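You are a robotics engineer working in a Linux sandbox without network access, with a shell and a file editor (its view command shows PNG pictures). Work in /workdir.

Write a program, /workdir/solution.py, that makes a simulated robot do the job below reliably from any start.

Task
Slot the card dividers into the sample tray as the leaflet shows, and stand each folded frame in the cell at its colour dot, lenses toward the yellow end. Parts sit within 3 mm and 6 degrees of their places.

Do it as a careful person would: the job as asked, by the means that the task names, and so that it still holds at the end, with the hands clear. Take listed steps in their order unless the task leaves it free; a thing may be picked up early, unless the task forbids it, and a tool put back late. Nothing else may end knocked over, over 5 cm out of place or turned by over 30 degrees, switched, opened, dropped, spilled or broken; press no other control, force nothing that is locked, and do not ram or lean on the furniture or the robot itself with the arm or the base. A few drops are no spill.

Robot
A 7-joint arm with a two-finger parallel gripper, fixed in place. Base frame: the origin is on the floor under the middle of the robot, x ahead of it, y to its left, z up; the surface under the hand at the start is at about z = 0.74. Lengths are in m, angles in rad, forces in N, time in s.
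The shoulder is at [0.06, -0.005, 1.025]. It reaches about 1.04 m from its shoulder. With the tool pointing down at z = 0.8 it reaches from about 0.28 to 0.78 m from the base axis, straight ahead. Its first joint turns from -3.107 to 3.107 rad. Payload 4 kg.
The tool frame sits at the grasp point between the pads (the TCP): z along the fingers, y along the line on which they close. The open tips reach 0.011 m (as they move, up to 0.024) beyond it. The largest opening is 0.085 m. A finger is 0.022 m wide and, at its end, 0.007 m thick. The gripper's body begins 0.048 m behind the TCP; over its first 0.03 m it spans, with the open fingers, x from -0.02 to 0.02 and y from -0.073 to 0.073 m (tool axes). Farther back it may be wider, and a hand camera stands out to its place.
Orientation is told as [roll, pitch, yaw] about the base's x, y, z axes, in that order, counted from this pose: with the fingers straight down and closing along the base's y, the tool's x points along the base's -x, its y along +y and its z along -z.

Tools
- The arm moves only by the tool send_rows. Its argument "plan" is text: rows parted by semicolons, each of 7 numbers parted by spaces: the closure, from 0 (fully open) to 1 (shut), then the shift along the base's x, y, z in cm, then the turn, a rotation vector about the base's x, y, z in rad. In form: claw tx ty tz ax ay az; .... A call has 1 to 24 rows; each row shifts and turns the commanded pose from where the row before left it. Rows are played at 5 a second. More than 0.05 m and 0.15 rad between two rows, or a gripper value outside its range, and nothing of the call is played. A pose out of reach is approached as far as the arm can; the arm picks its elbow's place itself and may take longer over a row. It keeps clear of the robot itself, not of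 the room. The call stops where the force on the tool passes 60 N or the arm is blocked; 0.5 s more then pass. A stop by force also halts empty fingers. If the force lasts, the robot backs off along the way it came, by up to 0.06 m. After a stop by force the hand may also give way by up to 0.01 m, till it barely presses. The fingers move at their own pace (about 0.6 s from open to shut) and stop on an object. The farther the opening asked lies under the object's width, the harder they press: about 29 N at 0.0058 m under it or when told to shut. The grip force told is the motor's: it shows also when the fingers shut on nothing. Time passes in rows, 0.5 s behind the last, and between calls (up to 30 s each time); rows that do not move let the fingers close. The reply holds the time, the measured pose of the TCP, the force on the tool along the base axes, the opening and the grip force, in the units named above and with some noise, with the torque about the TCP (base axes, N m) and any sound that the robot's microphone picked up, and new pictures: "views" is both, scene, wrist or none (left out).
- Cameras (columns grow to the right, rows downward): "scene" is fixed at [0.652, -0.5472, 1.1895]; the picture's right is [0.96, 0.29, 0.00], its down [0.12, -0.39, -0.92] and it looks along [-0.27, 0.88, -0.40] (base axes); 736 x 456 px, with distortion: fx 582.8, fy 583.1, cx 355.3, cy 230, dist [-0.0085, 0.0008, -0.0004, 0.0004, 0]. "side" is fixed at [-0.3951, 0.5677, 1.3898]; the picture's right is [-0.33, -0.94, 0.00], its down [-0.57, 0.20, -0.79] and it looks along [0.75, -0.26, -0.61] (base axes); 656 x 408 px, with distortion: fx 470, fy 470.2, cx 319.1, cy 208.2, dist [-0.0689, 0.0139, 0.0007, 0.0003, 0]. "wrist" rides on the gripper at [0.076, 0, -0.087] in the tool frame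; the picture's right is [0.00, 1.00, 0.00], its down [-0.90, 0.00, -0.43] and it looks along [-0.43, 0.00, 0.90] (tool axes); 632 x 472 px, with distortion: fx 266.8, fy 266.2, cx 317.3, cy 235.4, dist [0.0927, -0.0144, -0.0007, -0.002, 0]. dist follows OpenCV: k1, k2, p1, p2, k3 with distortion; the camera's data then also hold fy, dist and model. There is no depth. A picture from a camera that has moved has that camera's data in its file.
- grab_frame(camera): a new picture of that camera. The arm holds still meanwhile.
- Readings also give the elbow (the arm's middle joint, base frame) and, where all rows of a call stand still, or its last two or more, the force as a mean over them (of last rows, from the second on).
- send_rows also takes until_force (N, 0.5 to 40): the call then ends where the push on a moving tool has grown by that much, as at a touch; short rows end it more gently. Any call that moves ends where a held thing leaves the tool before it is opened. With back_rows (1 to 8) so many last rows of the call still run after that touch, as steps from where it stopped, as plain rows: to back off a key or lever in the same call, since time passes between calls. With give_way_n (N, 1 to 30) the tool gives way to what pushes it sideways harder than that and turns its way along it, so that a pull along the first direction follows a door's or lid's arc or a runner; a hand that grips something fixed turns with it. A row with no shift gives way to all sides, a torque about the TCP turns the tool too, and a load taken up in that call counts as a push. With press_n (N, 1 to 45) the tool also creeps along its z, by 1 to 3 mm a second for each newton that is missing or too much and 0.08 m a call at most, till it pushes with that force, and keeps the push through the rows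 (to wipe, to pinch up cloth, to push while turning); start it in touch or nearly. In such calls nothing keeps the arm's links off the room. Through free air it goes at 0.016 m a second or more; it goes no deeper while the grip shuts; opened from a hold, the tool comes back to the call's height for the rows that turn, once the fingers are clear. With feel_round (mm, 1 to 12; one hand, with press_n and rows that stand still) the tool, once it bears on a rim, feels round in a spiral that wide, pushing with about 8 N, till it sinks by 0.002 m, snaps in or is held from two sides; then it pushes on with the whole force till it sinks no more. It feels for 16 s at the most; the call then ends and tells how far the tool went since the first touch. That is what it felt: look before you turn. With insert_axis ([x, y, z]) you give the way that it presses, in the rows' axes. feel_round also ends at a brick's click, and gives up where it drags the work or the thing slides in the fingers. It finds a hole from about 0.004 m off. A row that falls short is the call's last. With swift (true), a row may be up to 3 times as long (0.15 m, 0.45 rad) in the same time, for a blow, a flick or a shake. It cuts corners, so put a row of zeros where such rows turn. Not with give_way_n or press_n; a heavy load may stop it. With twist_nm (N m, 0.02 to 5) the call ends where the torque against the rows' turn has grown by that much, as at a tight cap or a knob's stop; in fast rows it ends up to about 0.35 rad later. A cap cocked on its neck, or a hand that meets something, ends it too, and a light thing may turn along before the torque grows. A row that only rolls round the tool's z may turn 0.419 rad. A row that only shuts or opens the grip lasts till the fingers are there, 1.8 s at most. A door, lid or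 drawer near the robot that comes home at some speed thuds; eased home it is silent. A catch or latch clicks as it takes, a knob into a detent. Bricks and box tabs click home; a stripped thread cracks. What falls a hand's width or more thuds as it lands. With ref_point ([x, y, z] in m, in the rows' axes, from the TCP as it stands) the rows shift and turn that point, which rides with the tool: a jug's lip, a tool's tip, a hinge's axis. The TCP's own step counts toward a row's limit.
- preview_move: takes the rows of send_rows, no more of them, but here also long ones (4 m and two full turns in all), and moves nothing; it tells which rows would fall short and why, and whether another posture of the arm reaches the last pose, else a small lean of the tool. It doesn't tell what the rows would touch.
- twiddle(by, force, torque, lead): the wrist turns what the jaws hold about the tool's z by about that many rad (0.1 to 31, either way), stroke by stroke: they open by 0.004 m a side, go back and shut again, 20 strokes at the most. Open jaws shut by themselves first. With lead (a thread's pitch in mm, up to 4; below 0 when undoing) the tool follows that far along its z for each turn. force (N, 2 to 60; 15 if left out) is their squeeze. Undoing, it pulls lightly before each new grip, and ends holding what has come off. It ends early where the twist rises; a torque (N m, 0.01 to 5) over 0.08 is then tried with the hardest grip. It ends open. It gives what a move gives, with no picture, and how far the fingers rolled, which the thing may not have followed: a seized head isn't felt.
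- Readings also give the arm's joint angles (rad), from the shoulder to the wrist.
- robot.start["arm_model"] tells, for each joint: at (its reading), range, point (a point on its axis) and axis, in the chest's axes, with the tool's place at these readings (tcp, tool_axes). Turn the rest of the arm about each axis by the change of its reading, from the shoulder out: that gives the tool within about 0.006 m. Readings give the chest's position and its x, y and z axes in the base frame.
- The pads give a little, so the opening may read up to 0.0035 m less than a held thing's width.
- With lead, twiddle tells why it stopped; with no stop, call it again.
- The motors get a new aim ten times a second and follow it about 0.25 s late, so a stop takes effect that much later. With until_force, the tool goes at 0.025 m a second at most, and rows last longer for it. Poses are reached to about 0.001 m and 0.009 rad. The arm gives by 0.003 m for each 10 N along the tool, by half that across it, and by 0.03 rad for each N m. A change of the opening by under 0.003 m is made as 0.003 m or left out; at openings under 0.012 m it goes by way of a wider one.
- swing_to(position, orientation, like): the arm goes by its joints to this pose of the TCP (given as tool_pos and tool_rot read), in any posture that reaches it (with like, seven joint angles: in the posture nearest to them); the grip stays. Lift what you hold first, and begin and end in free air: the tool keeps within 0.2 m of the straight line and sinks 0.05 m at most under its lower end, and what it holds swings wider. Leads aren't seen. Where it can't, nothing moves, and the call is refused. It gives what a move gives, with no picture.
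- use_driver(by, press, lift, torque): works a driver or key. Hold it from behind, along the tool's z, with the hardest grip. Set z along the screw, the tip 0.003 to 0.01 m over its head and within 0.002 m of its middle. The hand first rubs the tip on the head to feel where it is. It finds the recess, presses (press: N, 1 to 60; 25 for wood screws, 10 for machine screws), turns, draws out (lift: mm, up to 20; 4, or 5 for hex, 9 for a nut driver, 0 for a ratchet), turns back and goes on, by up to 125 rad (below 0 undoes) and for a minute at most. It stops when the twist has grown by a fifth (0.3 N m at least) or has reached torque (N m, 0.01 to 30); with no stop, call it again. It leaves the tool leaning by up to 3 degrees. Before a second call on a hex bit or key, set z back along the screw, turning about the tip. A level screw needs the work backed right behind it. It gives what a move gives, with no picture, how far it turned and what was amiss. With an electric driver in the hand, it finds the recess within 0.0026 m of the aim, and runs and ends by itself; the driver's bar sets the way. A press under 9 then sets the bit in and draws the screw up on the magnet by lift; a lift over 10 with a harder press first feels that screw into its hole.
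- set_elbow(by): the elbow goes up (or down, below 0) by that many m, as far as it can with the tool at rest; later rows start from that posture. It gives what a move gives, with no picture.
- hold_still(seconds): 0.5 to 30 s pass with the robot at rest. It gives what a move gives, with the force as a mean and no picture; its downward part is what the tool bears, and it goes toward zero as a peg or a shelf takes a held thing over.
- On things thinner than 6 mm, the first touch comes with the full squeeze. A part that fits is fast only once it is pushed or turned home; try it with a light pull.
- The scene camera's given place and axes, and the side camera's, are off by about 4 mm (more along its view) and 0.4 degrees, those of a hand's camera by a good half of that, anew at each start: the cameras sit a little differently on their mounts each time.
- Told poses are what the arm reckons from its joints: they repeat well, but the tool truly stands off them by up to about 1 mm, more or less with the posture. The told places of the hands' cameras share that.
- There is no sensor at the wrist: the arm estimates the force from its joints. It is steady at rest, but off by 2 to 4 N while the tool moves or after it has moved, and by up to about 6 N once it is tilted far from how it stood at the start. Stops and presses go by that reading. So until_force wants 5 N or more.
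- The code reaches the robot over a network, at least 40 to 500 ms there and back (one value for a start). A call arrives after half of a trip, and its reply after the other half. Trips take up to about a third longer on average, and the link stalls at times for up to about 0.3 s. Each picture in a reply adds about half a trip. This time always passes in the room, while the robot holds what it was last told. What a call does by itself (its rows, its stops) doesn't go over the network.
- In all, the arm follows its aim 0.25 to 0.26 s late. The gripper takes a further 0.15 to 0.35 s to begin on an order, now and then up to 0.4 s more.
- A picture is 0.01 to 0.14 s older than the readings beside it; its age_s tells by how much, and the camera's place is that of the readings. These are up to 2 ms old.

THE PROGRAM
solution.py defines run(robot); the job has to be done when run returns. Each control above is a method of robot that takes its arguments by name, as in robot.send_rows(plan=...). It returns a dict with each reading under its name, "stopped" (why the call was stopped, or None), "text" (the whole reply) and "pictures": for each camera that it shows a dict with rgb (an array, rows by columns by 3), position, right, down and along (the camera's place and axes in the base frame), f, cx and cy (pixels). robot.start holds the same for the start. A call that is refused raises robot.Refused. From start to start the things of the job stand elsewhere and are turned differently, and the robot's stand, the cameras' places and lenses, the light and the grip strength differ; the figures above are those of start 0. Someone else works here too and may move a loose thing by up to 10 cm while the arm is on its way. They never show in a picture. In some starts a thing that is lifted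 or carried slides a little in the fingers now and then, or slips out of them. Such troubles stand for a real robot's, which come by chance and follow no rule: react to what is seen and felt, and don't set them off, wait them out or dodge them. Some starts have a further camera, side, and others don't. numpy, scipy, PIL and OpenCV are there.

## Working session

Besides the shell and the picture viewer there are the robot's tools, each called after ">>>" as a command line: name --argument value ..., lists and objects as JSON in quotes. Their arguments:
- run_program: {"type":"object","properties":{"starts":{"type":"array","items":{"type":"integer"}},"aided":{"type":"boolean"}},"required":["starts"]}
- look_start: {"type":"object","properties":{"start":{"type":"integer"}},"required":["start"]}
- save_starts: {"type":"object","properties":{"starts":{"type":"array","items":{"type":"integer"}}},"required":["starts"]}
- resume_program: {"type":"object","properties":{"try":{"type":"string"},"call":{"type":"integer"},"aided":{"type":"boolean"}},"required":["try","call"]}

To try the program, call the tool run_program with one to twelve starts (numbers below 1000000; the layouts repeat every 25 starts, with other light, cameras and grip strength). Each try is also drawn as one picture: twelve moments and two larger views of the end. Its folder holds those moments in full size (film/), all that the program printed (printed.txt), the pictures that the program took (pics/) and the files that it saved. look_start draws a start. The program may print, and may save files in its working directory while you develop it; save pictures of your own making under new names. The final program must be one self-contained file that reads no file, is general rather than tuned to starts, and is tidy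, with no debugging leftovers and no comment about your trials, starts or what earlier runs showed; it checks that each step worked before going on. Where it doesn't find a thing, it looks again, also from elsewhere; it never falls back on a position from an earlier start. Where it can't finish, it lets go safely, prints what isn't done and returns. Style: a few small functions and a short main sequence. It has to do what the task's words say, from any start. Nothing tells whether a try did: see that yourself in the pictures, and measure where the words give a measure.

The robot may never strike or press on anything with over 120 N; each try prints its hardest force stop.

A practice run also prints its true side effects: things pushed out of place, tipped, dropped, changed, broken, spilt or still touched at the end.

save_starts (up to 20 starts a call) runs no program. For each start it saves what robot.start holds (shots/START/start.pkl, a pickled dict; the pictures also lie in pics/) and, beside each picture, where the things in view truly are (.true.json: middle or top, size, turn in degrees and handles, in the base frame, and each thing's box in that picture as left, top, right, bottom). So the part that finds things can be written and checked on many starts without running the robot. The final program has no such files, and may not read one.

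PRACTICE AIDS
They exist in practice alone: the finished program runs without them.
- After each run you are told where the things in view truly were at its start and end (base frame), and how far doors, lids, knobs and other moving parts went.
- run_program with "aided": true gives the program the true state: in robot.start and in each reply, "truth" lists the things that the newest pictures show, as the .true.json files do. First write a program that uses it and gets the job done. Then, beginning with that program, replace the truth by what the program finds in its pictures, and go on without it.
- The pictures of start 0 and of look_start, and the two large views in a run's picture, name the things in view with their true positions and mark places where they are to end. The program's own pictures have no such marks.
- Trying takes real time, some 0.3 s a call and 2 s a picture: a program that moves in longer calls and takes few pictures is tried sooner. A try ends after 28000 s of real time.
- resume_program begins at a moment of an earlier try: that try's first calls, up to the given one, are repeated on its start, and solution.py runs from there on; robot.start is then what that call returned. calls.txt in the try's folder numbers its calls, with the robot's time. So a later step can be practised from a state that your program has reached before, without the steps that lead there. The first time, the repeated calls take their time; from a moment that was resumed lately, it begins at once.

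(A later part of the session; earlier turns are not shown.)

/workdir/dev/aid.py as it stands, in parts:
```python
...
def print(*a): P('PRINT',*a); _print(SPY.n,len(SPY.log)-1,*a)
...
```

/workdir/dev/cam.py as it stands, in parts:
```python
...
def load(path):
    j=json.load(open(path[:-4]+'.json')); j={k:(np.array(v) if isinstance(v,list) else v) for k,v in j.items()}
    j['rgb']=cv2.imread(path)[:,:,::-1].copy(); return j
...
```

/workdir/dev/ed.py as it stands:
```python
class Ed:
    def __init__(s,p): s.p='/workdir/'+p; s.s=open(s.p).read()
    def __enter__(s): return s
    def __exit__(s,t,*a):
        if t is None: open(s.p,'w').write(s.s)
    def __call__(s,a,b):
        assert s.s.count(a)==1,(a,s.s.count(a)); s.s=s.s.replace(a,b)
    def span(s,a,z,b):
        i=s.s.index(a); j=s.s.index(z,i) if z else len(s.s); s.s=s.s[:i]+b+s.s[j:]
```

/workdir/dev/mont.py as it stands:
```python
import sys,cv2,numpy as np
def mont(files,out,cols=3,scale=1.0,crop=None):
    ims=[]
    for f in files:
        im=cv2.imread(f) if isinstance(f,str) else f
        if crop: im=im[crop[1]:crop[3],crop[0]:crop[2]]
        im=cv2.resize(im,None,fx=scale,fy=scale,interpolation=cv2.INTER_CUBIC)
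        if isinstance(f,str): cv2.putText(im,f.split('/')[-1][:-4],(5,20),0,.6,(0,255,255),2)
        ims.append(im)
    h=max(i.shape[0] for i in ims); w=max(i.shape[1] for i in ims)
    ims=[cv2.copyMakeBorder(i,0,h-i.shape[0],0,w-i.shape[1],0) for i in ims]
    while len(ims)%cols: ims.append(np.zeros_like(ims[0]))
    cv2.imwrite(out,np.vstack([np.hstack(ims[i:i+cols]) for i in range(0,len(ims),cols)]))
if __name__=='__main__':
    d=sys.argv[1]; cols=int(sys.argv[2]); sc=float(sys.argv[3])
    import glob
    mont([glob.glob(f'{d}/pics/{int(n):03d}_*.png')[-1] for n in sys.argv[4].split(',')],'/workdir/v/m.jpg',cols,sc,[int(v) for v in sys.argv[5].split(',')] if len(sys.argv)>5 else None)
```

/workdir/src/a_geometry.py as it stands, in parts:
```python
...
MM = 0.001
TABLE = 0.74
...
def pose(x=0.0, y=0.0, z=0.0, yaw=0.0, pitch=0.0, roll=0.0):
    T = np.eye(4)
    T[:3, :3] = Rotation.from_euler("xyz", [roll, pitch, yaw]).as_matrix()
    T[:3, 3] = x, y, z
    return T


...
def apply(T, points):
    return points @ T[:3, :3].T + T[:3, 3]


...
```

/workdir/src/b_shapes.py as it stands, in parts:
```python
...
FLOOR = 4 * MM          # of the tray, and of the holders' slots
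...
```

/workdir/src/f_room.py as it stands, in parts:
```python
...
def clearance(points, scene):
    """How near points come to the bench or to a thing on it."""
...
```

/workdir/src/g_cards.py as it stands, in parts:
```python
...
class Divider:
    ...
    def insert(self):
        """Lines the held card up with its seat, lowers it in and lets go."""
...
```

>>> run_program --starts '[244,269,260,262,273]' --aided true

```text
start 244: the program ran to its end; ended at 611 s after 371 calls; force stops 0; side effects: none; picture: runs/053_start244/film.png
truly, at the start (base frame, m): sample tray middle [0.587, 0.464, 0.75], turned -54.0 degrees; long card divider middle [0.433, 0.307, 0.758], turned -38.0 degrees; long card divider middle [0.457, 0.336, 0.758], turned -38.0 degrees; short card divider middle [0.255, 0.672, 0.758], turned 43.0 degrees; short card divider middle [0.28, 0.646, 0.758], turned 43.0 degrees; short card divider middle [0.305, 0.619, 0.758], turned 43.0 degrees; short card divider middle [0.329, 0.593, 0.758], turned 43.0 degrees; short card divider middle [0.354, 0.567, 0.758], turned 43.0 degrees; sample frame middle [0.744, 0.314, 0.761], turned -122.0 degrees; sample frame middle [0.629, 0.189, 0.761], turned 46.0 degrees; sample frame middle [0.892, 0.14, 0.761], turned -24.0 degrees; sample frame middle [0.746, -0.007, 0.761], turned -35.0 degrees; sample frame middle [0.779, 0.247, 0.761], turned 36.0 degrees; sample frame middle [0.68, 0.127, 0.761], turned 67.0 degrees; long divider holder middle [0.445, 0.322, 0.746], turned -38.0 degrees; left temple middle [0.616, 0.197, 0.766], turned to 8.0 degrees (shut 8.0, open 90.0)
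truly, at the end (base frame, m): sample tray middle [0.587, 0.464, 0.75], turned -54.0 degrees; long card divider middle [0.654, 0.509, 0.758], turned -54.0 degrees; long card divider middle [0.534, 0.422, 0.758], turned -54.0 degrees; short card divider middle [0.652, 0.385, 0.758], turned 36.0 degrees; short card divider middle [0.623, 0.425, 0.758], turned 36.0 degrees; short card divider middle [0.594, 0.465, 0.758], turned 36.0 degrees; short card divider middle [0.565, 0.505, 0.758], turned 36.0 degrees; short card divider middle [0.536, 0.545, 0.758], turned 36.0 degrees; sample frame middle [0.518, 0.572, 0.765], turned -144.0 degrees; sample frame middle [0.547, 0.533, 0.765], turned -144.0 degrees; sample frame middle [0.575, 0.492, 0.765], turned -144.0 degrees; sample frame middle [0.604, 0.452, 0.765], turned -144.0 degrees; sample frame middle [0.634, 0.411, 0.765], turned -144.0 degrees; sample frame middle [0.662, 0.37, 0.765], turned -144.0 degrees; left temple middle [0.645, 0.401, 0.77], turned to 8.0 degrees (shut 8.0, open 90.0); right temple middle [0.634, 0.405, 0.77], turned to 0.0 degrees (shut 0.0, open 90.0)
truly, parts that move: left temple turns from 8 (shut) to 90 (open) degrees: 8 at the start, 8 to 8 on the way, 8 at the end; right temple turns from 0 (shut) to 90 (open) degrees: 0 at the start, 0 to 0.7 on the way, 0 at the end; right temple turns from 0 (shut) to 90 (open) degrees: 0 at the start, 0 to 0 on the way, 0 at the end; right temple turns from 0 (shut) to 90 (open) degrees: 0.1 at the start, 0.1 to 0.1 on the way, 0.1 at the end; right temple turns from 0 (shut) to 90 (open) degrees: 0 at the start, 0 to 0 on the way, 0 at the end; right temple turns from 0 (shut) to 90 (open) degrees: 0.7 at the start, 0.7 to 0.7 on the way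, 0.7 at the end
234 56 STAGE brown frame
305 67 STAGE pink frame
again [] dots True pics 83 calls 371 time 611.1

start 269: the program ran to its end; ended at 697 s after 377 calls; force stops 0; side effects: none; picture: runs/053_start269/film.png
truly, at the start (base frame, m): sample tray middle [0.587, 0.464, 0.75], turned -54.0 degrees; long card divider middle [0.433, 0.307, 0.758], turned -38.0 degrees; long card divider middle [0.457, 0.336, 0.758], turned -38.0 degrees; short card divider middle [0.255, 0.672, 0.758], turned 43.0 degrees; short card divider middle [0.28, 0.646, 0.758], turned 43.0 degrees; short card divider middle [0.305, 0.619, 0.758], turned 43.0 degrees; short card divider middle [0.329, 0.593, 0.758], turned 43.0 degrees; short card divider middle [0.354, 0.567, 0.758], turned 43.0 degrees; sample frame middle [0.744, 0.314, 0.761], turned -122.0 degrees; sample frame middle [0.629, 0.189, 0.761], turned 46.0 degrees; sample frame middle [0.892, 0.14, 0.761], turned -24.0 degrees; sample frame middle [0.746, -0.007, 0.761], turned -35.0 degrees; sample frame middle [0.779, 0.247, 0.761], turned 36.0 degrees; sample frame middle [0.68, 0.127, 0.761], turned 67.0 degrees; left temple middle [0.665, 0.13, 0.766], turned to 8.0 degrees (shut 8.0, open 90.0); right temple middle [0.677, 0.133, 0.766], turned to 0.0 degrees (shut 0.0, open 90.0)
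truly, at the end (base frame, m): sample tray middle [0.587, 0.464, 0.75], turned -54.0 degrees; long card divider middle [0.654, 0.509, 0.758], turned -54.0 degrees; long card divider middle [0.534, 0.421, 0.758], turned -54.0 degrees; short card divider middle [0.536, 0.545, 0.758], turned 36.0 degrees; short card divider middle [0.565, 0.505, 0.758], turned 36.0 degrees; short card divider middle [0.594, 0.465, 0.758], turned 36.0 degrees; short card divider middle [0.623, 0.424, 0.758], turned 36.0 degrees; short card divider middle [0.652, 0.384, 0.758], turned 36.0 degrees; sample frame middle [0.516, 0.571, 0.765], turned -144.0 degrees; sample frame middle [0.547, 0.532, 0.765], turned -144.0 degrees; sample frame middle [0.575, 0.491, 0.765], turned -144.0 degrees; sample frame middle [0.606, 0.451, 0.765], turned -144.0 degrees; sample frame middle [0.633, 0.412, 0.765], turned -144.0 degrees; sample frame middle [0.663, 0.371, 0.765], turned -144.0 degrees; left temple middle [0.645, 0.402, 0.77], turned to 8.0 degrees (shut 8.0, open 90.0); right temple middle [0.633, 0.406, 0.77], turned to 0.0 degrees (shut 0.0, open 90.0)
truly, parts that move: left temple turns from 8 (shut) to 90 (open) degrees: 8 at the start, 8 to 8 on the way, 8 at the end; right temple turns from 0 (shut) to 90 (open) degrees: 0 at the start, 0 to 0.2 on the way, 0 at the end; right temple turns from 0 (shut) to 90 (open) degrees: 0 at the start, 0 to 0 on the way, 0 at the end; right temple turns from 0 (shut) to 90 (open) degrees: 0 at the start, 0 to 0 on the way, 0 at the end; right temple turns from 0 (shut) to 90 (open) degrees: 0 at the start, 0 to 0 on the way, 0 at the end; right temple turns from 0 (shut) to 90 (open) degrees: 0.2 at the start, 0.2 to 0.2 on the way, 0.2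 at the end
25 10 SEARCH get_ready 9 []
232 56 STAGE brown frame
299 73 SEARCH take/locate 6 []
310 75 STAGE pink frame
again [] dots True pics 91 calls 377 time 697.2

start 260: the program ran to its end; ended at 557 s after 373 calls; force stops 0; side effects: none; picture: runs/053_start260/film.png
truly, at the start (base frame, m): sample tray middle [0.556, -0.029, 0.75], turned -88.0 degrees; long card divider middle [0.345, -0.019, 0.758], turned -103.0 degrees; long card divider middle [0.382, -0.028, 0.758], turned -103.0 degrees; short card divider middle [0.638, 0.326, 0.758], turned -19.0 degrees; short card divider middle [0.627, 0.292, 0.758], turned -19.0 degrees; short card divider middle [0.615, 0.258, 0.758], turned -19.0 degrees; short card divider middle [0.603, 0.224, 0.758], turned -19.0 degrees; short card divider middle [0.592, 0.19, 0.758], turned -19.0 degrees; sample frame middle [0.655, -0.351, 0.761], turned 174.0 degrees; sample frame middle [0.378, -0.268, 0.761], turned -151.0 degrees; sample frame middle [0.731, -0.471, 0.761], turned -119.0 degrees; sample frame middle [0.506, -0.496, 0.761], turned 76.0 degrees; sample frame middle [0.684, -0.273, 0.761], turned -164.0 degrees; sample frame middle [0.479, -0.37, 0.761], turned -163.0 degrees; long divider holder middle [0.364, -0.024, 0.746], turned -103.0 degrees; right temple middle [0.377, -0.274, 0.766], turned to 0.0 degrees (shut 0.0, open 90.0)
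truly, at the end (base frame, m): sample tray middle [0.556, -0.028, 0.75], turned -88.0 degrees; long card divider middle [0.488, -0.034, 0.758], turned 92.0 degrees; long card divider middle [0.636, -0.028, 0.758], turned 92.0 degrees; short card divider middle [0.558, 0.067, 0.758], turned 2.0 degrees; short card divider middle [0.56, 0.018, 0.758], turned 2.0 degrees; short card divider middle [0.562, -0.032, 0.758], turned 2.0 degrees; short card divider middle [0.564, -0.081, 0.758], turned 2.0 degrees; short card divider middle [0.566, -0.131, 0.758], turned 2.0 degrees; sample frame middle [0.557, 0.1, 0.765], turned -178.0 degrees; sample frame middle [0.559, 0.051, 0.765], turned -178.0 degrees; sample frame middle [0.561, 0.003, 0.765], turned -178.0 degrees; sample frame middle [0.563, -0.048, 0.765], turned -178.0 degrees; sample frame middle [0.565, -0.097, 0.765], turned -178.0 degrees; sample frame middle [0.566, -0.148, 0.765], turned -178.0 degrees; left temple middle [0.569, -0.112, 0.77], turned to 8.0 degrees (shut 8.0, open 90.0); right temple middle [0.562, -0.103, 0.77], turned to 0.0 degrees (shut 0.0, open 90.0)
truly, parts that move: right temple turns from 0 (shut) to 90 (open) degrees: 0 at the start, 0 to 0.4 on the way, 0 at the end; left temple turns from 8 (shut) to 90 (open) degrees: 8 at the start, 8 to 8 on the way, 8 at the end
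124 34 FOUND 0.91 524 [-50   1  24  -1  -4 -90]  [1.07 1.11 1.28] yaw 0.2 tilt 5/4
124 34 TAKE x 0 roll 0 d 12[ 0.04  0.5   0.79 -0.01 -0.08 -0.03]
133 35 TROUBLE recover/lift it slipped out of the fingers
136 36 HOME short divider 2 True
256 61 STAGE brown frame
again ['short divider 2'] dots True pics 85 calls 373 time 556.6

start 262: the program ran to its end; ended at 753 s after 437 calls; force stops 0; side effects: none; picture: runs/053_start262/film.png
truly, at the start (base frame, m): sample tray middle [0.438, 0.426, 0.75], turned -44.0 degrees; long card divider middle [0.295, 0.246, 0.758], turned -45.0 degrees; long card divider middle [0.322, 0.273, 0.758], turned -45.0 degrees; short card divider middle [0.173, 0.631, 0.758], turned 43.0 degrees; short card divider middle [0.197, 0.605, 0.758], turned 43.0 degrees; short card divider middle [0.222, 0.579, 0.758], turned 43.0 degrees; short card divider middle [0.246, 0.552, 0.758], turned 43.0 degrees; short card divider middle [0.27, 0.526, 0.758], turned 43.0 degrees; sample frame middle [0.723, 0.166, 0.761], turned 41.0 degrees; sample frame middle [0.518, 0.179, 0.761], turned -148.0 degrees; sample frame middle [0.808, 0.139, 0.761], turned -148.0 degrees; sample frame middle [0.768, -0.054, 0.761], turned -133.0 degrees; sample frame middle [0.659, 0.263, 0.761], turned 17.0 degrees; sample frame middle [0.596, -0.007, 0.761], turned -38.0 degrees; right temple middle [0.518, 0.173, 0.766], turned to 0.0 degrees (shut 0.0, open 90.0); left temple middle [0.529, 0.168, 0.766], turned to 8.0 degrees (shut 8.0, open 90.0)
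truly, at the end (base frame, m): sample tray middle [0.439, 0.425, 0.75], turned -45.0 degrees; long card divider middle [0.393, 0.375, 0.758], turned -45.0 degrees; long card divider middle [0.498, 0.48, 0.758], turned -45.0 degrees; short card divider middle [0.516, 0.357, 0.758], turned 45.0 degrees; short card divider middle [0.481, 0.392, 0.758], turned 45.0 degrees; short card divider middle [0.446, 0.427, 0.758], turned 45.0 degrees; short card divider middle [0.41, 0.462, 0.758], turned 45.0 degrees; short card divider middle [0.375, 0.497, 0.758], turned 45.0 degrees; sample frame middle [0.353, 0.521, 0.765], turned -135.0 degrees; sample frame middle [0.388, 0.486, 0.765], turned -135.0 degrees; sample frame middle [0.423, 0.451, 0.765], turned -135.0 degrees; sample frame middle [0.458, 0.416, 0.765], turned -135.0 degrees; sample frame middle [0.493, 0.381, 0.765], turned -135.0 degrees; sample frame middle [0.528, 0.346, 0.765], turned -134.0 degrees; left temple middle [0.506, 0.372, 0.77], turned to 8.0 degrees (shut 8.0, open 90.0); right temple middle [0.494, 0.374, 0.77], turned to 0.0 degrees (shut 0.0, open 90.0)
truly, parts that move: right temple turns from 0 (shut) to 90 (open) degrees: 0 at the start, 0 to 0.1 on the way, 0 at the end; left temple turns from 8 (shut) to 90 (open) degrees: 8 at the start, 8 to 8 on the way, 8 at the end
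55 19 FOUND 0.92 844 [  4  74  26   0   3 180]  [0.71 0.12 0.37] yaw -0.1 tilt 3/3
55 19 TAKE x 0 roll 0 d 12[ 0.83  0.65  0.79  1.53 -0.05  0.  ]
66 20 TROUBLE recover/lift it slipped out of the fingers
75 24 FOUND 0.86 690 [ 4 75 25  0 -3  0]  [-1.07  0.19  0.91] yaw 0.8 tilt 3/3
75 24 TAKE x 0 roll 0 d 12[ 0.83  0.65  0.79  1.53 -0.05  0.01]
106 29 HOME long divider 1 True
115 31 TROUBLE lift it slipped out of the fingers
124 35 FOUND 0.81 523 [  20 -241   20  -24    0    0]  [-0.42  6.34  1.2 ] yaw 0.3 tilt 24/0
124 35 TAKE x 0 roll 0 d 12[ 0.81  0.34  0.78  1.54  0.   -0.43]
133 36 TROUBLE recover/take/grip the fingers missed it
142 40 FOUND 0.80 473 [  20 -244   19  -24    1   -1]  [-1.06  5.68  1.02] yaw 0.9 tilt 24/0
142 40 TAKE x -41 roll 0 d 12[ 0.93  0.35  0.78  1.41  0.01 -0.43]
150 41 TROUBLE recover/take/grip the fingers missed it
159 45 FOUND 0.78 496 [  20 -246   19  -24    1   -1]  [-1.62  5.67  1.66] yaw 0.1 tilt 24/0
159 45 TAKE x -41 roll 0 d 12[ 0.69  0.34  0.78 -1.49 -0.01  0.43]
192 50 HOME long divider 2 True
again ['long divider 1', 'long divider 1', 'long divider 2', 'long divider 2', 'long divider 2'] dots True pics 106 calls 437 time 752.8

start 273: the program ran to its end; ended at 717 s after 358 calls; force stops 0; side effects: none; picture: runs/053_start273/film.png
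truly, at the start (base frame, m): sample tray middle [0.455, 0.503, 0.75], turned -36.0 degrees; long card divider middle [0.281, 0.345, 0.758], turned -45.0 degrees; long card divider middle [0.308, 0.371, 0.758], turned -45.0 degrees; short card divider middle [0.141, 0.719, 0.758], turned 59.0 degrees; short card divider middle [0.172, 0.701, 0.758], turned 59.0 degrees; short card divider middle [0.203, 0.683, 0.758], turned 59.0 degrees; short card divider middle [0.234, 0.664, 0.758], turned 59.0 degrees; short card divider middle [0.264, 0.646, 0.758], turned 59.0 degrees; sample frame middle [0.802, 0.332, 0.761], turned -18.0 degrees; sample frame middle [0.487, 0.198, 0.761], turned -139.0 degrees; sample frame middle [0.803, 0.192, 0.761], turned 35.0 degrees; sample frame middle [0.641, 0.071, 0.761], turned -84.0 degrees; sample frame middle [0.62, 0.328, 0.761], turned 61.0 degrees; sample frame middle [0.517, 0.144, 0.761], turned -141.0 degrees; long divider holder middle [0.295, 0.358, 0.746], turned -45.0 degrees; steel test ball middle [0.094, 0.534, 0.752], turned -56.0 degrees
truly, at the end (base frame, m): sample tray middle [0.456, 0.502, 0.75], turned -36.0 degrees; long card divider middle [0.419, 0.445, 0.758], turned 144.0 degrees; long card divider middle [0.506, 0.565, 0.758], turned 144.0 degrees; short card divider middle [0.543, 0.447, 0.758], turned 54.0 degrees; short card divider middle [0.503, 0.476, 0.758], turned 54.0 degrees; short card divider middle [0.463, 0.505, 0.758], turned 54.0 degrees; short card divider middle [0.423, 0.535, 0.758], turned 54.0 degrees; short card divider middle [0.383, 0.564, 0.758], turned 54.0 degrees; sample frame middle [0.358, 0.584, 0.765], turned -126.0 degrees; sample frame middle [0.396, 0.554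, 0.765], turned -126.0 degrees; sample frame middle [0.437, 0.525, 0.765], turned -126.0 degrees; sample frame middle [0.477, 0.495, 0.765], turned -126.0 degrees; sample frame middle [0.518, 0.466, 0.765], turned -126.0 degrees; sample frame middle [0.557, 0.436, 0.765], turned -126.0 degrees; left temple middle [0.532, 0.46, 0.77], turned to 8.0 degrees (shut 8.0, open 90.0); right temple middle [0.52, 0.46, 0.77], turned to 0.0 degrees (shut 0.0, open 90.0)
truly, parts that move: right temple turns from 0 (shut) to 90 (open) degrees: 0 at the start, 0 to 0 on the way, 0 at the end; left temple turns from 8 (shut) to 90 (open) degrees: 8 at the start, 8 to 8 on the way, 8 at the end
194 48 STAGE black frame
again ['red frame'] dots True pics 81 calls 358 time 717.1
```

```bash
cd /workdir && grep -n -A22 "MOVE short divider 2" runs/053_start260/log.txt | head -40 | cut -c1-220; echo ------; grep -n -A20 "MOVE long divider 1" runs/053_start262/log.txt | head -42 | cut -c1-220; cat dev/t_loose2.py
```

```text
69:97 26 MOVE short divider 2
70-101 27 take/visit shold 1.00 1.00 86 d [-0.07 -0.24 -0.52  0.    0.01  0.02] true 0.4 -0.8 0.5 yaw -0.2 tilt 0
71-101 27 take/visit shold 1.00 1.00 86 d [-0.07 -0.25 -0.51  0.    0.    0.02] true 0.4 -0.8 0.5 yaw -0.2 tilt 0
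72-103 28 take scard 0.99 1.00 175 d [-0.08  0.11 -0.   -0.    0.01 -0.  ] true [-0.74  0.66  0.  ] yaw -0.2 tilt 0/0
73-105 28 take/pinch/grip/open_to z 39.9 F [-1.1, 2.7, 1.3] w 2.5 None 
74-108 29 insert/visit tray 0.98 0.98 281 d [ 0.23  0.28 -0.9  -0.01  0.11 -0.  ] true 1.2 0.1 0.9 yaw -0.1 tilt 0
75-108 29 insert/visit tray 0.98 0.98 283 d [ 0.23  0.28 -0.89 -0.01  0.11 -0.  ] true 1.2 0.1 0.9 yaw -0.1 tilt 0
76-108 29 insert/in_hand scard 0.75 0.20 98 d [-0.    0.6   0.13 -0.01  0.01 -0.02] true [-1.14  0.53  4.12] yaw -0.2 tilt 1/1
77-110 30 insert tray 0.98 0.98 124 d [-0.22  0.4  -0.99  0.04  0.06 -0.04] true 1.4 -0.3 1.0 yaw -0.1 tilt 0
78-110 30 insert tray 0.98 0.98 124 d [-0.21  0.4  -0.98  0.04  0.07 -0.04] true 1.4 -0.3 1.0 yaw -0.1 tilt 0
79-110 30 insert/in_hand scard 0.59 0.60 74 d [ 0.   -0.06  0.07  0.    0.06  0.08] true [1.11 1.11 3.82] yaw -0.2 tilt 1/1
80-114 30 insert/feel z 53.8 F [1.8, 3.0, 0.1] w 2.5 stopped in row 7: the force on the tool changed by as much as was asked; the commanded pose now lies on the ro 
81-118 31 is_home/is_home/visit tray 0.96 0.95 333 d [-0.18 -0.47 -0.69 -0.04 -0.01  0.09] true 1.6 0.2 0.7 yaw -0.2 tilt 0
82-118 31 is_home/is_home/visit tray 0.96 0.95 333 d [-0.18 -0.47 -0.69 -0.04 -0.01  0.09] true 1.6 0.2 0.7 yaw -0.2 tilt 0
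83-118 31 is_home/is_home scard 0.99 1.00 259 d [ 0.64 -0.91  6.09 -1.04 -3.5  -0.03] true [0.31 1.18 0.94] yaw -0.1 tilt 4/4
84-118 31 is_home/is_home scard 0.99 1.00 259 d [ 0.43 -0.94 -1.39 -1.03  1.4  -0.13] true [0.46 1.21 0.87] yaw -0.0 tilt 4/4
85-118 31 is_home/is_home scard 0.99 1.00 260 d [ 0.81 -0.92 -1.32 -1.05 -8.4   0.06] true [0.21 1.18 0.93] yaw -0.2 tilt 3/4
86-118 31 is_home/is_home scard 0.99 1.00 259 d [ 0.61 -0.94 -8.83 -1.06 -3.45 -0.02] true [0.32 1.2  0.86] yaw -0.1 tilt 4/4
87-118 31 HOME short divider 2 False
88:118 31 MOVE short divider 2
89-124 34 recover/find tray 0.96 0.97 1073 d [-0.11  0.37 -1.11 -0.1   0.06 -0.01] true 1.7 -0.2 1.1 yaw -0.1 tilt 0
90-124 34 recover/find tray 0.42 0.85 391 d [-0.21 -0.63 -1.28  0.02 -0.02  0.03] true 1.8 -11.2 1.3 yaw -0.2 tilt 0
91-124 34 recover/find tray 0.34 0.75 407 d [-0.17  0.44 -1.11 -0.01  0.02  0.01] true 1.8 11.7 1.1 yaw -0.2 tilt 0
92-124 34 recover/find tray 0.96 0.97 1073 d [-12.11   0.37  -1.11  -0.1    0.06  -0.01] true 1.7 -0.2 1.1 yaw -0.1 tilt 0
93-124 34 recover/find tray 0.96 0.97 1074 d [11.89  0.37 -1.11 -0.1   0.06 -0.02] true 1.7 -0.2 1.1 yaw -0.1 tilt 0
94-124 34 recover/find lhold 1.00 1.00 468 d [-0.63 -0.23 -0.92 -0.05 -0.08  0.08] true 2.1 -0.1 0.9 yaw 0.3 tilt 0
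95-124 34 recover/find lhold 0.36 0.78 167 d [-0.58  1.07 -0.76  0.02 -0.04  0.02] true 2.0 -13.4 0.8 yaw 0.3 tilt 0
96-124 34 recover/find lhold 0.34 0.72 161 d [-0.57 -0.51 -0.78 -0.01 -0.04  0.02] true 2.0 12.2 0.8 yaw 0.3 tilt 0
97-124 34 recover/find lhold 1.00 1.00 468 d [-12.63  -0.23  -0.92  -0.05  -0.08   0.08] true 2.1 -0.1 0.9 yaw 0.3 tilt 0
98-124 34 recover/find lhold 1.00 1.00 468 d [11.36 -0.23 -0.92 -0.05 -0.08  0.08] true 2.1 -0.1 0.9 yaw 0.3 tilt 0
99-124 34 recover/find shold 1.00 1.00 200 d [ 0.49  0.53 -0.21  0.    0.03  0.01] true -0.1 -1.3 0.2 yaw -0.2 tilt 0
100-124 34 recover/find shold 0.53 0.88 32 d [ 0.35  3.93 -0.08  0.   -0.    0.15] true 0.0 -16.8 0.1 yaw -0.3 tilt 0
101-124 34 recover/find shold 0.64 0.96 130 d [ 1.7  11.07  0.37 -0.01  0.03 -1.2 ] true -1.3 0.1 -0.4 yaw 1.0 tilt 0
102-124 34 recover/find shold 1.00 1.00 200 d [-11.51   0.53  -0.22   0.     0.03   0.01] true -0.1 -1.3 0.2 yaw -0.2 tilt 0
103-124 34 recover/find shold 1.00 1.00 200 d [12.49  0.53 -0.21  0.    0.03  0.01] true -0.1 -1.3 0.2 yaw -0.2 tilt 0
104-124 34 recover/find scard 0.91 1.00 524 d [-0.81 -1.17 -8.14 -1.44 -3.67  0.02] true [1.07 1.11 1.28] yaw 0.2 tilt 5/4
105-124 34 PRINT FOUND 0.91 524 [-50   1  24  -1  -4 -90]  [1.07 1.11 1.28] yaw 0.2 tilt 5/4
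106-124 34 PRINT TAKE x 0 roll 0 d 12[ 0.04  0.5   0.79 -0.01 -0.08 -0.03]
107-127 35 recover/take scard 0.89 1.00 617 d [ 0.1  -0.01  0.07 -0.36 -0.02 -0.07] true [0.97 1.02 1.22] yaw 0.3 tilt 5/4
108-130 35 recover/take/touch/feel z 53.4 F [-0.6, 2.9, 0.9] w 12.9 None 
------
8:27 11 MOVE long divider 1
9-30 12 take/visit lhold 1.00 1.00 113 d [ 0.59  0.22  0.22 -0.    0.01 -0.07] true 1.1 -0.2 -0.2 yaw 0.2 tilt 0
10-30 12 take/visit lhold 1.00 1.00 113 d [ 0.59  0.22  0.22 -0.    0.01 -0.07] true 1.1 -0.2 -0.2 yaw 0.2 tilt 0
11-32 13 take lcard 0.99 1.00 201 d [ 0.68 -0.04  0.07 -0.    0.01 -0.05] true [-0.38 -0.05 -0.07] yaw 0.3 tilt 0/0
12-34 13 take/pinch/grip/open_to z 39.4 F [-0.7, 0.6, 2.4] w 2.5 None 
13-38 14 insert/visit tray 0.99 0.94 353 d [-1.2  -0.66  0.01 -0.   -0.03 -0.04] true 0.8 0.4 -0.0 yaw 0.6 tilt 0
14-38 14 insert/visit tray 0.99 0.94 353 d [-1.2  -0.67  0.01 -0.   -0.03 -0.04] true 0.8 0.4 -0.0 yaw 0.6 tilt 0
15-38 14 insert/in_hand lcard 0.87 1.00 54 d [ 0.    0.36 -0.04 -0.    0.02  0.51] true [ 0.14 -0.13 -4.19] yaw -0.2 tilt 0/4
16-40 15 insert tray 0.94 0.83 166 d [-0.18 -0.27  0.13 -0.04 -0.04 -0.03] true 0.9 0.7 -0.1 yaw 0.7 tilt 0
17-40 15 insert tray 0.94 0.83 166 d [-0.18 -0.26  0.13 -0.04 -0.04 -0.03] true 0.9 0.7 -0.1 yaw 0.7 tilt 0
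18-40 15 insert/in_hand lcard 0.88 1.00 58 d [ 0.    0.05 -0.03  0.    0.01  0.06] true [-0.17 -0.39 -4.62] yaw 0.1 tilt 2/2
19-43 15 insert/feel z 51.8 F [0.2, 0.6, 2.2] w 2.5 None 
20-44 15 insert/feel z 52.1 F [-1.8, 3.0, 2.7] w 2.5 None 
21-45 15 insert/feel z 51.2 F [-2.0, 2.1, 2.0] w 2.5 stopped in row 8: the force on the tool changed by as much as was asked; the commanded pose now lies on the ro 
22-49 16 is_home/is_home/visit tray 0.94 0.85 390 d [ 1.01  0.17  0.15 -0.12 -0.01 -0.12] true 0.0 0.5 -0.2 yaw -0.2 tilt 0
23-49 16 is_home/is_home/visit tray 0.94 0.85 391 d [ 1.01  0.17  0.15 -0.12 -0.01 -0.12] true 0.0 0.5 -0.2 yaw -0.2 tilt 0
24-49 16 is_home/is_home lcard 0.38 0.60 178 d [-0.72 -1.08  6.16 -2.3   2.05  0.44] true [-3.22  0.7   1.77] yaw -0.7 tilt 3/3
25-49 16 is_home/is_home lcard 0.94 1.00 436 d [-1.16 -0.95  3.65  0.64  6.27  0.04] true [-2.68  1.3  -3.23] yaw -0.3 tilt 3/3
26-49 16 is_home/is_home lcard 0.94 1.00 434 d [-1.51 -0.75  3.    0.55  0.71  0.15] true [-2.75  1.09 -2.73] yaw -0.4 tilt 4/3
27-49 16 is_home/is_home lcard 0.94 1.00 432 d [-1.17 -0.89 -4.09  0.62  3.55  0.12] true [-2.9   1.24 -3.08] yaw -0.3 tilt 4/3
28-49 16 HOME long divider 1 False
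29:49 16 MOVE long divider 1
30-55 19 recover/find tray 0.96 0.94 1328 d [ 0.03  0.21 -0.07 -0.12 -0.05 -0.04] true 0.0 0.3 0.1 yaw -0.2 tilt 0
31-55 19 recover/find tray 0.96 0.93 1325 d [  0.03 -11.78  -0.07  -0.12  -0.06  -0.04] true 0.0 0.3 0.1 yaw -0.2 tilt 0
32-55 19 recover/find tray 0.22 0.70 291 d [ 0.1  -1.86 -0.44  0.23  0.04 -0.1 ] true -0.1 14.3 0.4 yaw -0.1 tilt 0
33-55 19 recover/find tray 0.96 0.94 1328 d [-11.98   0.21  -0.07  -0.12  -0.06  -0.04] true 0.0 0.3 0.1 yaw -0.2 tilt 0
34-55 19 recover/find tray 0.96 0.94 1328 d [12.02  0.21 -0.07 -0.12 -0.06 -0.04] true 0.0 0.3 0.1 yaw -0.2 tilt 0
35-55 19 recover/find lhold 1.00 1.00 315 d [-0.01 -0.54  0.34 -0.03 -0.02 -0.08] 
36-55 19 recover/find lhold 0.44 0.78 146 d [ 0.02 -3.52  0.42 -0.01 -0.01 -0.08] 
37-55 19 recover/find lhold 0.50 0.91 139 d [ 0.05 -0.3   0.41  0.01 -0.01 -0.17] 
38-55 19 recover/find lhold 1.00 1.00 315 d [-12.01  -0.54   0.34  -0.03  -0.02  -0.08] 
39-55 19 recover/find lhold 1.00 1.00 315 d [11.99 -0.54  0.34 -0.03 -0.02 -0.08] 
40-55 19 recover/find shold 1.00 1.00 110 d [-1.48 -0.09  0.15  0.01  0.03 -0.1 ] 
41-55 19 recover/find shold 0.86 0.97 97 d [-1.49 -5.62  0.12  0.    0.02 -0.2 ] 
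42-55 19 recover/find shold 0.92 1.00 54 d [-1.61 -3.86  0.1   0.    0.01 -0.27] 
43-55 19 recover/find shold 0.69 0.23 44 d [ 8.55 -0.04  0.01  0.    0.    0.08] 
44-55 19 recover/find shold 1.00 1.00 110 d [10.51 -0.09  0.15  0.01  0.03 -0.1 ] 
45-55 19 recover/find lcard 0.92 1.00 844 d [-5.25  0.04 -4.88  0.05  3.89  0.36] true [0.71 0.12 0.37] yaw -0.1 tilt 3/3
46-55 19 PRINT FOUND 0.92 844 [  4  74  26   0   3 180]  [0.71 0.12 0.37] yaw -0.1 tilt 3/3
47-55 19 PRINT TAKE x 0 roll 0 d 12[ 0.83  0.65  0.79  1.53 -0.05  0.  ]
48-58 20 recover/take lcard 0.91 1.00 944 d [-0.    0.    0.08  0.17 -0.02  0.01] true [-0.7  -0.08  0.29] yaw -0.2 tilt 3/3
49-63 20 recover/take/touch/feel z 55.8 F [-0.7, 2.0, 1.9] w 12.7 None 
from lib import *
for run,n,k in (('041_start119',20,3),('041_start119',21,4),('040_start119',20,3),('040_start119',21,4)):
    L=load_log('/workdir/runs/'+run); e=L['log'][20]; lng,T,sc,spread,poses=e['loose']; sc=[(globals()[s],Q) for s,Q in sc]
    views=[View(x['pic'],L['mount'],x['width']) for x in L['log'][n-k+1:n+1]]
    near=poses['tray']@pose(0,RAIL,FLOOR,np.pi)@pose(-.002,0,.008,roll=-.19)
    for nr in (near,near@pose(roll=.38),[f for f in e['fits'] if f[0]=='lcard'][-1][2]):
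        f=fit_loose_card(views,LONG_CARD,nr,sc,DROPPED); print(run,n,f.share.round(2),f.count,show(inv(poses['tray'])@f.pose@CENTRE).round())
```

```bash
cd /workdir && cat > dev/t_joint.py <<'E'
import pickle,sys,glob,numpy as np
for d in sorted(glob.glob('/workdir/runs/'+sys.argv[1])):
    L=pickle.load(open(d+'/log.pkl','rb')); J=np.array([m[2]['joint angles'] for m in L['moves']])
    print(d[-12:],'min',J.min(0).round(1),'max',J.max(0).round(1))
E
python3 dev/t_joint.py '053*'; grep -c SHORT runs/053*/log.txt; grep -A12 "MOVE red frame" runs/053_start273/log.txt | cut -c1-200
```

```text
053_start244 min [-0.5  0.4 -0.3  0.4 -0.8  0.5 -2.4] max [1.5 1.3 0.9 1.7 0.3 1.6 3. ]
053_start260 min [-0.7 -0.8 -0.5  0.5 -0.8  0.3 -1.3] max [2.1 1.3 1.4 2.3 0.8 1.7 2.5]
053_start262 min [-0.6  0.2 -0.7  0.5 -1.1  0.4 -2.5] max [1.7 1.3 1.2 2.2 0.3 1.6 3. ]
053_start269 min [-0.6 -0.7 -0.6  0.4 -0.7  0.6 -2.4] max [2.2 1.3 1.4 1.7 0.7 1.7 3. ]
053_start273 min [-0.5  0.3 -0.1  0.4 -1.1  0.6 -2.7] max [1.6 1.4 1.1 1.9 0.1 1.6 2.5]
runs/053_start244/log.txt:0
runs/053_start260/log.txt:0
runs/053_start262/log.txt:0
runs/053_start269/log.txt:0
runs/053_start273/log.txt:0
224 53 MOVE red frame
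226 54 take red 0.96 0.76 385 d [-0.49  0.62  0.5  -0.09 -0.02  0.04] true 0.5 -0.4 -0.5 yaw -0.1 tilt 0
230 54 take/pinch/touch/feel z 51.5 F [0.5, -1.6, 0.9] w 32.5 None 
231 54 take/pinch/touch z 47.2 F [1.3, -1.8, 1.0] w 32.5 None 
232 54 take/pinch/grip/open_to z 47.5 F [1.4, -1.5, 1.5] w 23.9 None 
234 55 take/in_hand red 0.95 0.67 346 d [ 0.51  0.2   0.16 -0.84 -0.73  0.3 ] true -0.0 0.6 -0.4 yaw 0.6 tilt 0
236 56 carry/visit tray 0.88 0.88 119 d [ 0.15  0.05  0.58 -0.06  0.01 -0.07] true -0.5 -0.1 -0.6 yaw 0.3 tilt 0
236 56 carry/visit tray 0.88 0.88 119 d [ 0.15  0.04  0.57 -0.06  0.01 -0.07] true -0.5 -0.1 -0.6 yaw 0.3 tilt 0
236 56 carry/in_hand red 0.84 0.83 302 d [ 0.25  0.27 -0.71  0.17 -0.5   1.21] true -0.1 -0.1 -0.5 yaw 0.5 tilt 1
238 56 carry/set_down/touch/feel z 54.9 F [1.2, -0.2, 0.1] w 23.9 None 
239 56 carry/set_down/touch z 52.2 F [0.8, -1.6, 2.8] w 23.9 None 
243 57 is_home/is_home/visit tray 1.00 1.00 354 d [-0.55  0.01  0.22 -0.07 -0.01  0.08] true 0.1 -0.1 -0.2 yaw 0.2 tilt 0
243 57 is_home/is_home/visit tray 1.00 1.00 354 d [-0.55  0.01  0.22 -0.07 -0.01  0.08] true 0.1 -0.1 -0.2 yaw 0.2 tilt 0
--
327 73 MOVE red frame
332 73 pinch/touch/feel z 54.6 F [1.0, -0.6, 0.4] w 27.6 None 
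333 73 pinch/touch z 50.9 F [2.4, 0.0, 0.2] w 27.6 None 
334 73 pinch/grip/open_to z 51.2 F [2.3, 0.0, 0.4] w 23.9 None 
339 73 set_down/touch/feel z 54.7 F [1.7, -1.5, -0.2] w 23.9 None 
340 73 set_down/touch z 51.2 F [0.6, -1.0, 0.5] w 23.9 None 
344 74 is_home/is_home/visit tray 0.96 0.92 340 d [ 0.03 -0.11  0.49 -0.06 -0.11  0.12] true -0.0 -0.1 -0.5 yaw 0.2 tilt 0
344 74 is_home/is_home/visit tray 0.96 0.92 340 d [ 0.03 -0.11  0.49 -0.06 -0.11  0.12] true -0.0 -0.1 -0.5 yaw 0.2 tilt 0
344 74 is_home/is_home red 0.80 0.43 374 d [ 0.25  0.17  0.03 -0.03 -0.01  0.  ] true 0.3 -0.5 -0.0 yaw 0.2 tilt 0
344 74 HOME red frame True
346 75 is_home/is_home/visit tray 0.98 0.97 234 d [ 0.23  0.1   0.3  -0.06  0.01 -0.04] true -0.3 -0.2 -0.3 yaw 0.2 tilt 0
346 75 is_home/is_home/visit tray 0.98 0.97 234 d [ 0.23  0.1   0.3  -0.06  0.01 -0.04] true -0.3 -0.2 -0.3 yaw 0.2 tilt 0
346 75 is_home/is_home black 0.74 0.47 302 d [-1.17  0.66 -0.2   0.01 -0.01  0.12] true 0.1 0.1 0.2 yaw 0.1 tilt 0
```

```bash
cd /workdir && cat dev/t_loose.py; cat dev/lib.py; ls runs | wc -l; du -sh runs
```

```text
from lib import *
from sf import view_of,SH
import time
from multiprocessing import Pool
def one(run):
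    cv2.setNumThreads(1); L=load_log(run); out=[]
    for n,e in enumerate(L['log']):
        sp=DROPPED
        if 'drop' in e:
            long_,T,sc=e['drop']; b=Bench(None); b.poses=L['poses']; b.cards={k:[] for k in b.cards}
            scene=b.obstacles([view_of(L,n)])+[(SH[k],P) for k,P in sc if 'card' in k]
        elif 'loose' in e: long_,T,sc,sp,_=e['loose']; scene=[(globals()[k],P) for k,P in sc]
        elif '026' in run and n in (25,38,50):
            b=Bench(None); b.poses=dict(L['poses']); b.cards['tray']=[(LONG_CARD,pose(0,y,FLOOR)) for y in (RAIL,-RAIL)]; b.cards['long holder']=[]; b.cards['short holder'].pop(0)
            scene=b.obstacles([view_of(L,k) for k in (n-2,n-1,n)]); long_=False; T=b.poses['tray']@pose(-.16,-.052,.015,np.pi/2)
        else: continue
        if any(x in run and n>m for x,m in (('030_start1',27),('030_start3',85),('030_start4',35))): continue
        card=LONG_CARD if long_ else SHORT_CARD; t0=time.time()
        f=fit_loose_card([view_of(L,k) for k in (n-2,n-1,n)],card,T,scene,DROPPED if sp[0]<.05 else sp); C=f.pose@CENTRE
        t=min((t for k in (n-2,n-1,n) for t in L['log'][k]['truth'] if 'card' in t['name'] and all(norm((P@CENTRE)[:3,3]-t['centre'])>.004 for s,P in scene if s is card)),key=lambda t:norm(t['centre']-C[:3,3]))
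        if norm(apply(inv(C),np.array(t['centre'])))>.003 or f.share<.6: out.append('%s %d %.2f %.2f %d %s tilt %.0f/%d t %.1f'%(run[-10:],n,*f[1:],(apply(inv(C),np.array(t['centre']))/MM).round(1),np.degrees(np.arccos(min(1,C[2,2]))),t['tilt'],time.time()-t0))
    return out
R=[r for a in sys.argv[1:] for r in sorted(glob.glob(f'/workdir/runs/{a}*'))]
for o in Pool(2).imap(one,R): print(*o,sep='\n',end='\n'*bool(o))
import glob,json,pickle,sys,os
for _f in sorted(glob.glob('/workdir/src/[a-y]_*.py')): exec(compile(open(_f).read(),_f,'exec'))
from mont import mont
import cam as C
np.set_printoptions(suppress=True,linewidth=200,precision=2)
def draw(view,items,scale=2,reach=2,crop=None):
    im=cv2.resize(view.rgb.astype(np.uint8)[:,:,::-1],None,fx=scale,fy=scale,interpolation=cv2.INTER_CUBIC)
    for it in items:
        shape,T=it[:2]; scene=it[2] if len(it)>2 else ()
        P,_,_=shape.outline(view,T,scene); uv=view.project(apply(T,P))
        for q,ok in zip(uv,view.shows(uv,5)):
            cv2.circle(im,tuple(np.int32((q+.5)*scale*16-8)),12,(0,255,255) if ok else (255,0,255),-1,cv2.LINE_AA,4)
    return im
def show(T): return np.r_[T[:3,3]*1000,np.degrees(Rotation.from_matrix(T[:3,:3]).as_euler('xyz'))]
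def load_log(run):
    L=pickle.load(open(f'{run}/log.pkl','rb'))
    for e in L['log']:
        if 'pic' in e: e['pic']=dict(e['pic'],rgb=cv2.imdecode(e['pic']['rgb'],1))
    return L
def tpose(t):
    T=pose(*t['centre'][:2],TABLE,np.radians(t['yaw']))
    if t['name']=='sample tray': T=T@pose(.004,.007)
    if t['name']=='short divider holder': T=T@pose(yaw=np.pi/2)
    if 'card' in t['name']: T=raised(T,t['foot_top_z'][0]-TABLE)
    return T
155
9.7G	runs
```

```bash
cd /workdir/dev && ls ../runs | cut -c1-3 | uniq -c | tr '\n' ' '; df -h /workdir | tail -1; time python3 t_loose.py 053 04[0-6] 048 049 05[01] 2>&1 | tail -30
```

```text
      1 003       1 004       1 005       1 006       1 007       1 008       1 009       6 010      12 011       4 012       1 013       1 014       1 015       1 016       1 017       1 018       1 019       8 020       4 021       4 022       3 023       2 024       2 025       1 026       1 027       1 028       1 029       4 030       4 031       3 032       1 033       1 034       1 035       1 036       3 037       4 038       6 039       3 040       4 041       8 042       1 043       8 044       9 045       4 046      10 047       4 048       4 049       1 050       2 051       1 052       5 053 /dev/vda        252G   12G   70G  15% /
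3_start262 35 0.81 1.00 523 [-0.4  6.3  1.2] tilt 24/0 t 7.3
3_start262 40 0.80 1.00 473 [-1.1  5.7  1. ] tilt 24/0 t 7.1
3_start262 45 0.78 1.00 496 [-1.6  5.7  1.7] tilt 24/0 t 7.1
0_start119 20 0.97 1.00 394 [ 2.9 -1.3 -3.4] tilt 3/3 t 7.2
0_start119 25 0.97 1.00 378 [ 3.6 -3.8 -6.3] tilt 3/3 t 6.9
1_start119 20 0.95 1.00 349 [12.  -5.  -8.1] tilt 4/3 t 6.7
multiprocessing.pool.RemoteTraceback: 
"""
Traceback (most recent call last):
  File "/workdir/dev/t_loose.py", line 6, in one
    cv2.setNumThreads(1); L=load_log(run); out=[]
                            ~~~~~~~~^^^^^
  File "/workdir/dev/lib.py", line 16, in load_log
    L=pickle.load(open(f'{run}/log.pkl','rb'))
                  ~~~~^^^^^^^^^^^^^^^^^^^^^^^
FileNotFoundError: [Errno 2] No such file or directory: '/workdir/runs/043_start205/log.pkl'
"""

The above exception was the direct cause of the following exception:

Traceback (most recent call last):
  File "/workdir/dev/t_loose.py", line 24, in <module>
    for o in Pool(2).imap(one,R): print(*o,sep='\n',end='\n'*bool(o))
             ~~~~~~~~~~~~^^^^^^^
FileNotFoundError: [Errno 2] No such file or directory: '/workdir/runs/043_start205/log.pkl'
real	1m19.204s
user	2m30.707s
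sys	0m2.466s
```

```bash
cd /workdir/dev && sed -i "s|for r in sorted(glob.glob(f'/workdir/runs/{a}\*'))\]|for r in sorted(glob.glob(f'/workdir/runs/{a}*')) if os.path.exists(r+'/log.pkl')]|" t_loose.py && (time python3 t_loose.py 02[6-9] 03 04 05 > /tmp/loose_before.txt 2>&1); cat /tmp/loose_before.txt | tail -40
```

```text
Still running in the background as job /tmp/bash_jobs.1000/a9b52cc9db40 (pid 13576).
```

```bash
cat /tmp/loose_before.txt | tail -40
```

```text
030_start2 29 0.65 0.60 465 [-17.1   8.4 -21.1] tilt 10/0 t 7.1
31_start19 18 0.96 1.00 627 [-5.4  8.8  3.5] tilt 90/90 t 6.0
32_start19 26 0.94 1.00 272 [  3.1  13.1 -16.5] tilt 99/4 t 6.4
37_start19 18 0.95 1.00 605 [-11.8  17.3   8.1] tilt 90/90 t 6.7
037_start8 87 0.59 0.16 301 [ 0.8 -8.8 -4.7] tilt 118/13 t 4.8
38_start19 39 0.74 0.57 571 [ 1.7 -1.8 -4.5] tilt 3/4 t 6.1
0_start119 20 0.97 1.00 394 [ 2.9 -1.3 -3.4] tilt 3/3 t 5.9
0_start119 25 0.97 1.00 378 [ 3.6 -3.8 -6.3] tilt 3/3 t 6.0
1_start119 20 0.95 1.00 349 [12.  -5.  -8.1] tilt 4/3 t 5.7
6_start224 71 0.97 1.00 148 [-0.9  5.3 -2.1] tilt 24/0 t 5.6
3_start262 35 0.81 1.00 523 [-0.4  6.3  1.2] tilt 24/0 t 7.1
3_start262 40 0.80 1.00 473 [-1.1  5.7  1. ] tilt 24/0 t 7.3
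3_start262 45 0.78 1.00 496 [-1.6  5.7  1.7] tilt 24/0 t 7.3
```

```bash
cd /workdir && python3 - <<'E'
import sys; sys.path.insert(0,'dev')
from ed import Ed
with Ed('src/c_fit.py') as r:
    r("""        sunk = clearance(apply(found.pose, card.points), scene) < -4 * MM
""","""        slotted = found.pose[2, 2] > 0.995 and abs(found.pose[2, 3] - TABLE - FLOOR) < 2 * MM
        sunk = not slotted and clearance(apply(found.pose, card.points), scene) < -4 * MM
""")
E
cd dev; timeout 575 python3 t_loose.py 030 031 032 037 038 040 041 046 053 > /tmp/loose_after.txt 2>&1; cat /tmp/loose_after.txt
```

```text
030_start2 29 0.65 0.60 465 [-17.1   8.4 -21.1] tilt 10/0 t 6.4
31_start19 18 0.96 1.00 627 [-5.4  8.8  3.5] tilt 90/90 t 7.2
32_start19 26 0.94 1.00 272 [  3.1  13.1 -16.5] tilt 99/4 t 5.6
37_start19 18 0.95 1.00 605 [-11.8  17.3   8.1] tilt 90/90 t 6.7
037_start8 87 0.59 0.16 301 [ 0.8 -8.8 -4.7] tilt 118/13 t 5.5
38_start19 39 0.74 0.57 571 [ 1.7 -1.8 -4.5] tilt 3/4 t 6.0
0_start119 20 0.97 1.00 394 [ 2.9 -1.3 -3.4] tilt 3/3 t 6.7
0_start119 25 0.97 1.00 378 [ 3.6 -3.8 -6.3] tilt 3/3 t 6.6
1_start119 20 0.95 1.00 349 [12.  -5.  -8.1] tilt 4/3 t 6.9
6_start224 71 0.97 1.00 148 [-0.9  5.3 -2.1] tilt 24/0 t 6.5
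```

```bash
cd /workdir && grep -n "PRINT" runs/046_start224/log.txt | cut -c1-200; awk '$2>=66 && $2<=76' runs/046_start224/log.txt | grep -v "find [tls][rh]" | cut -c1-200 | head -40
```

```text
8:28 11 PRINT SHIFT long holder 20
13:46 19 PRINT SEARCH take/visit/locate 10 []
74:115 34 PRINT SHIFT short holder 92
79:134 42 PRINT SEARCH take/visit/locate 10 []
117:175 52 PRINT SHIFT tray 63
126:203 63 PRINT SEARCH insert/visit/locate 10 []
161:230 71 PRINT FOUND 0.97 148 [-373  -51   22  -24    1  -69]  [-0.89  5.26 -2.13] yaw 0.5 tilt 24/0
178:236 74 PRINT FOUND 0.95 306 [-369  -50   20    4    0  -68]  [-1.12 -1.47 -1.54] yaw -0.6 tilt 4/0
179:236 74 PRINT TAKE x 59 roll 0 d 12[ 1.47  0.7   0.79 -0.53 -0.01  0.07]
202:267 79 PRINT HOME short divider 5 True
203:267 79 PRINT SHIFT black 53
234:308 87 PRINT SHIFT brown 80
265:352 95 PRINT SHIFT tray 21
275:383 106 PRINT SEARCH carry/visit/locate 3 []
219 66 is_home/is_home/visit tray 0.98 1.00 237 d [ 0.65  0.52  0.15 -0.09 -0.03  0.03] true -0.3 0.9 -0.2 yaw 0.1 tilt 0
219 66 is_home/is_home/visit tray 0.99 1.00 238 d [ 0.64  0.53  0.16 -0.09 -0.04  0.04] true -0.3 0.9 -0.2 yaw 0.1 tilt 0
219 66 is_home/is_home scard 0.98 1.00 248 d [-0.2  -0.08  0.45  0.14  0.28 -0.06] true [ 0.44 -0.77 -0.44] yaw 0.2 tilt 0/0
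219 66 is_home/is_home scard 0.99 1.00 250 d [-0.86 -0.09 -6.97  0.11  5.21 -0.12] true [ 0.52 -0.75 -0.48] yaw 0.2 tilt 0/0
219 66 is_home/is_home scard 0.96 1.00 243 d [ 0.47 -0.06 -7.08  0.13 -4.67  0.  ] true [ 0.36 -0.79 -0.4 ] yaw 0.1 tilt 0/0
219 66 is_home/is_home scard 0.12 0.33 31 d [ 0.21 -0.09 -1.02 -0.46 -1.28  0.02] true [  0.09  -0.79 -13.99] yaw 0.1 tilt 1/0
219 66 HOME short divider 4 True
219 66 MOVE short divider 5
222 67 take/visit shold 0.65 0.86 86 d [-0.66  1.48  3.77  0.24 -0.02  0.05] true 1.2 -1.8 -3.8 yaw -0.5 tilt 0
222 67 take/visit shold 0.67 1.00 89 d [-0.23 -0.52  0.41 -0.02  0.02  0.03] true 0.8 0.3 -0.4 yaw -0.5 tilt 0
224 68 take scard 0.41 0.20 72 d [ 0.01  2.08  0.   -0.01  0.   -0.15] true [ 53.24 122.88   0.02] yaw -21.3 tilt 0/0
230 71 recover/find scard 0.97 1.00 148 d [  -0.31 -154.09    5.27  -23.91    1.41   -0.99] true [-0.89  5.26 -2.13] yaw 0.5 tilt 24/0
230 71 PRINT FOUND 0.97 148 [-373  -51   22  -24    1  -69]  [-0.89  5.26 -2.13] yaw 0.5 tilt 24/0
236 74 recover/find scard 0.95 1.00 306 d [ 0.56 12.42  1.61 28.02 -2.06  0.3 ] true [-1.12 -1.47 -1.54] yaw -0.6 tilt 4/0
236 74 PRINT FOUND 0.95 306 [-369  -50   20    4    0  -68]  [-1.12 -1.47 -1.54] yaw -0.6 tilt 4/0
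236 74 PRINT TAKE x 59 roll 0 d 12[ 1.47  0.7   0.79 -0.53 -0.01  0.07]
239 75 recover/take scard 0.77 0.84 353 d [-0.28 -0.26 -0.22 -0.26  0.1  -0.08] true [-0.86 -1.27 -1.33] yaw -0.5 tilt 4/0
241 75 recover/take/touch/feel z 50.3 F [0.1, 0.8, 0.9] w 12.9 None 
242 75 recover/take/touch z 46.8 F [-0.8, 0.1, -0.2] w 12.9 None 
243 75 recover/take/grip/open_to z 46.8 F [-2.4, 0.6, -0.1] w 2.3 None 
246 76 recover/regrip/visit lhold 0.99 0.50 73 d [-14.06  -0.38   0.57   0.    -0.    -0.04] true 15.9 -0.6 -0.6 yaw 0.1 tilt 0
246 76 recover/regrip/visit lhold 1.00 1.00 72 d [-6.95 -0.39  0.63  0.   -0.01 -0.03] true 8.8 -0.6 -0.6 yaw 0.0 tilt 0
248 76 recover/regrip/feel z 55.8 F [-0.5, 1.0, 1.4] w 2.3 stopped in row 9: the force on the tool changed by as much as was asked; the commanded pose now lies on the ro 
249 76 recover/regrip/open_to z 55.8 F [-0.6, 1.0, 0.6] w 12.9 None 
252 76 recover/regrip/pinch/grip/open_to z 48.2 F [-2.1, 1.3, 0.6] w 2.3 None 
```

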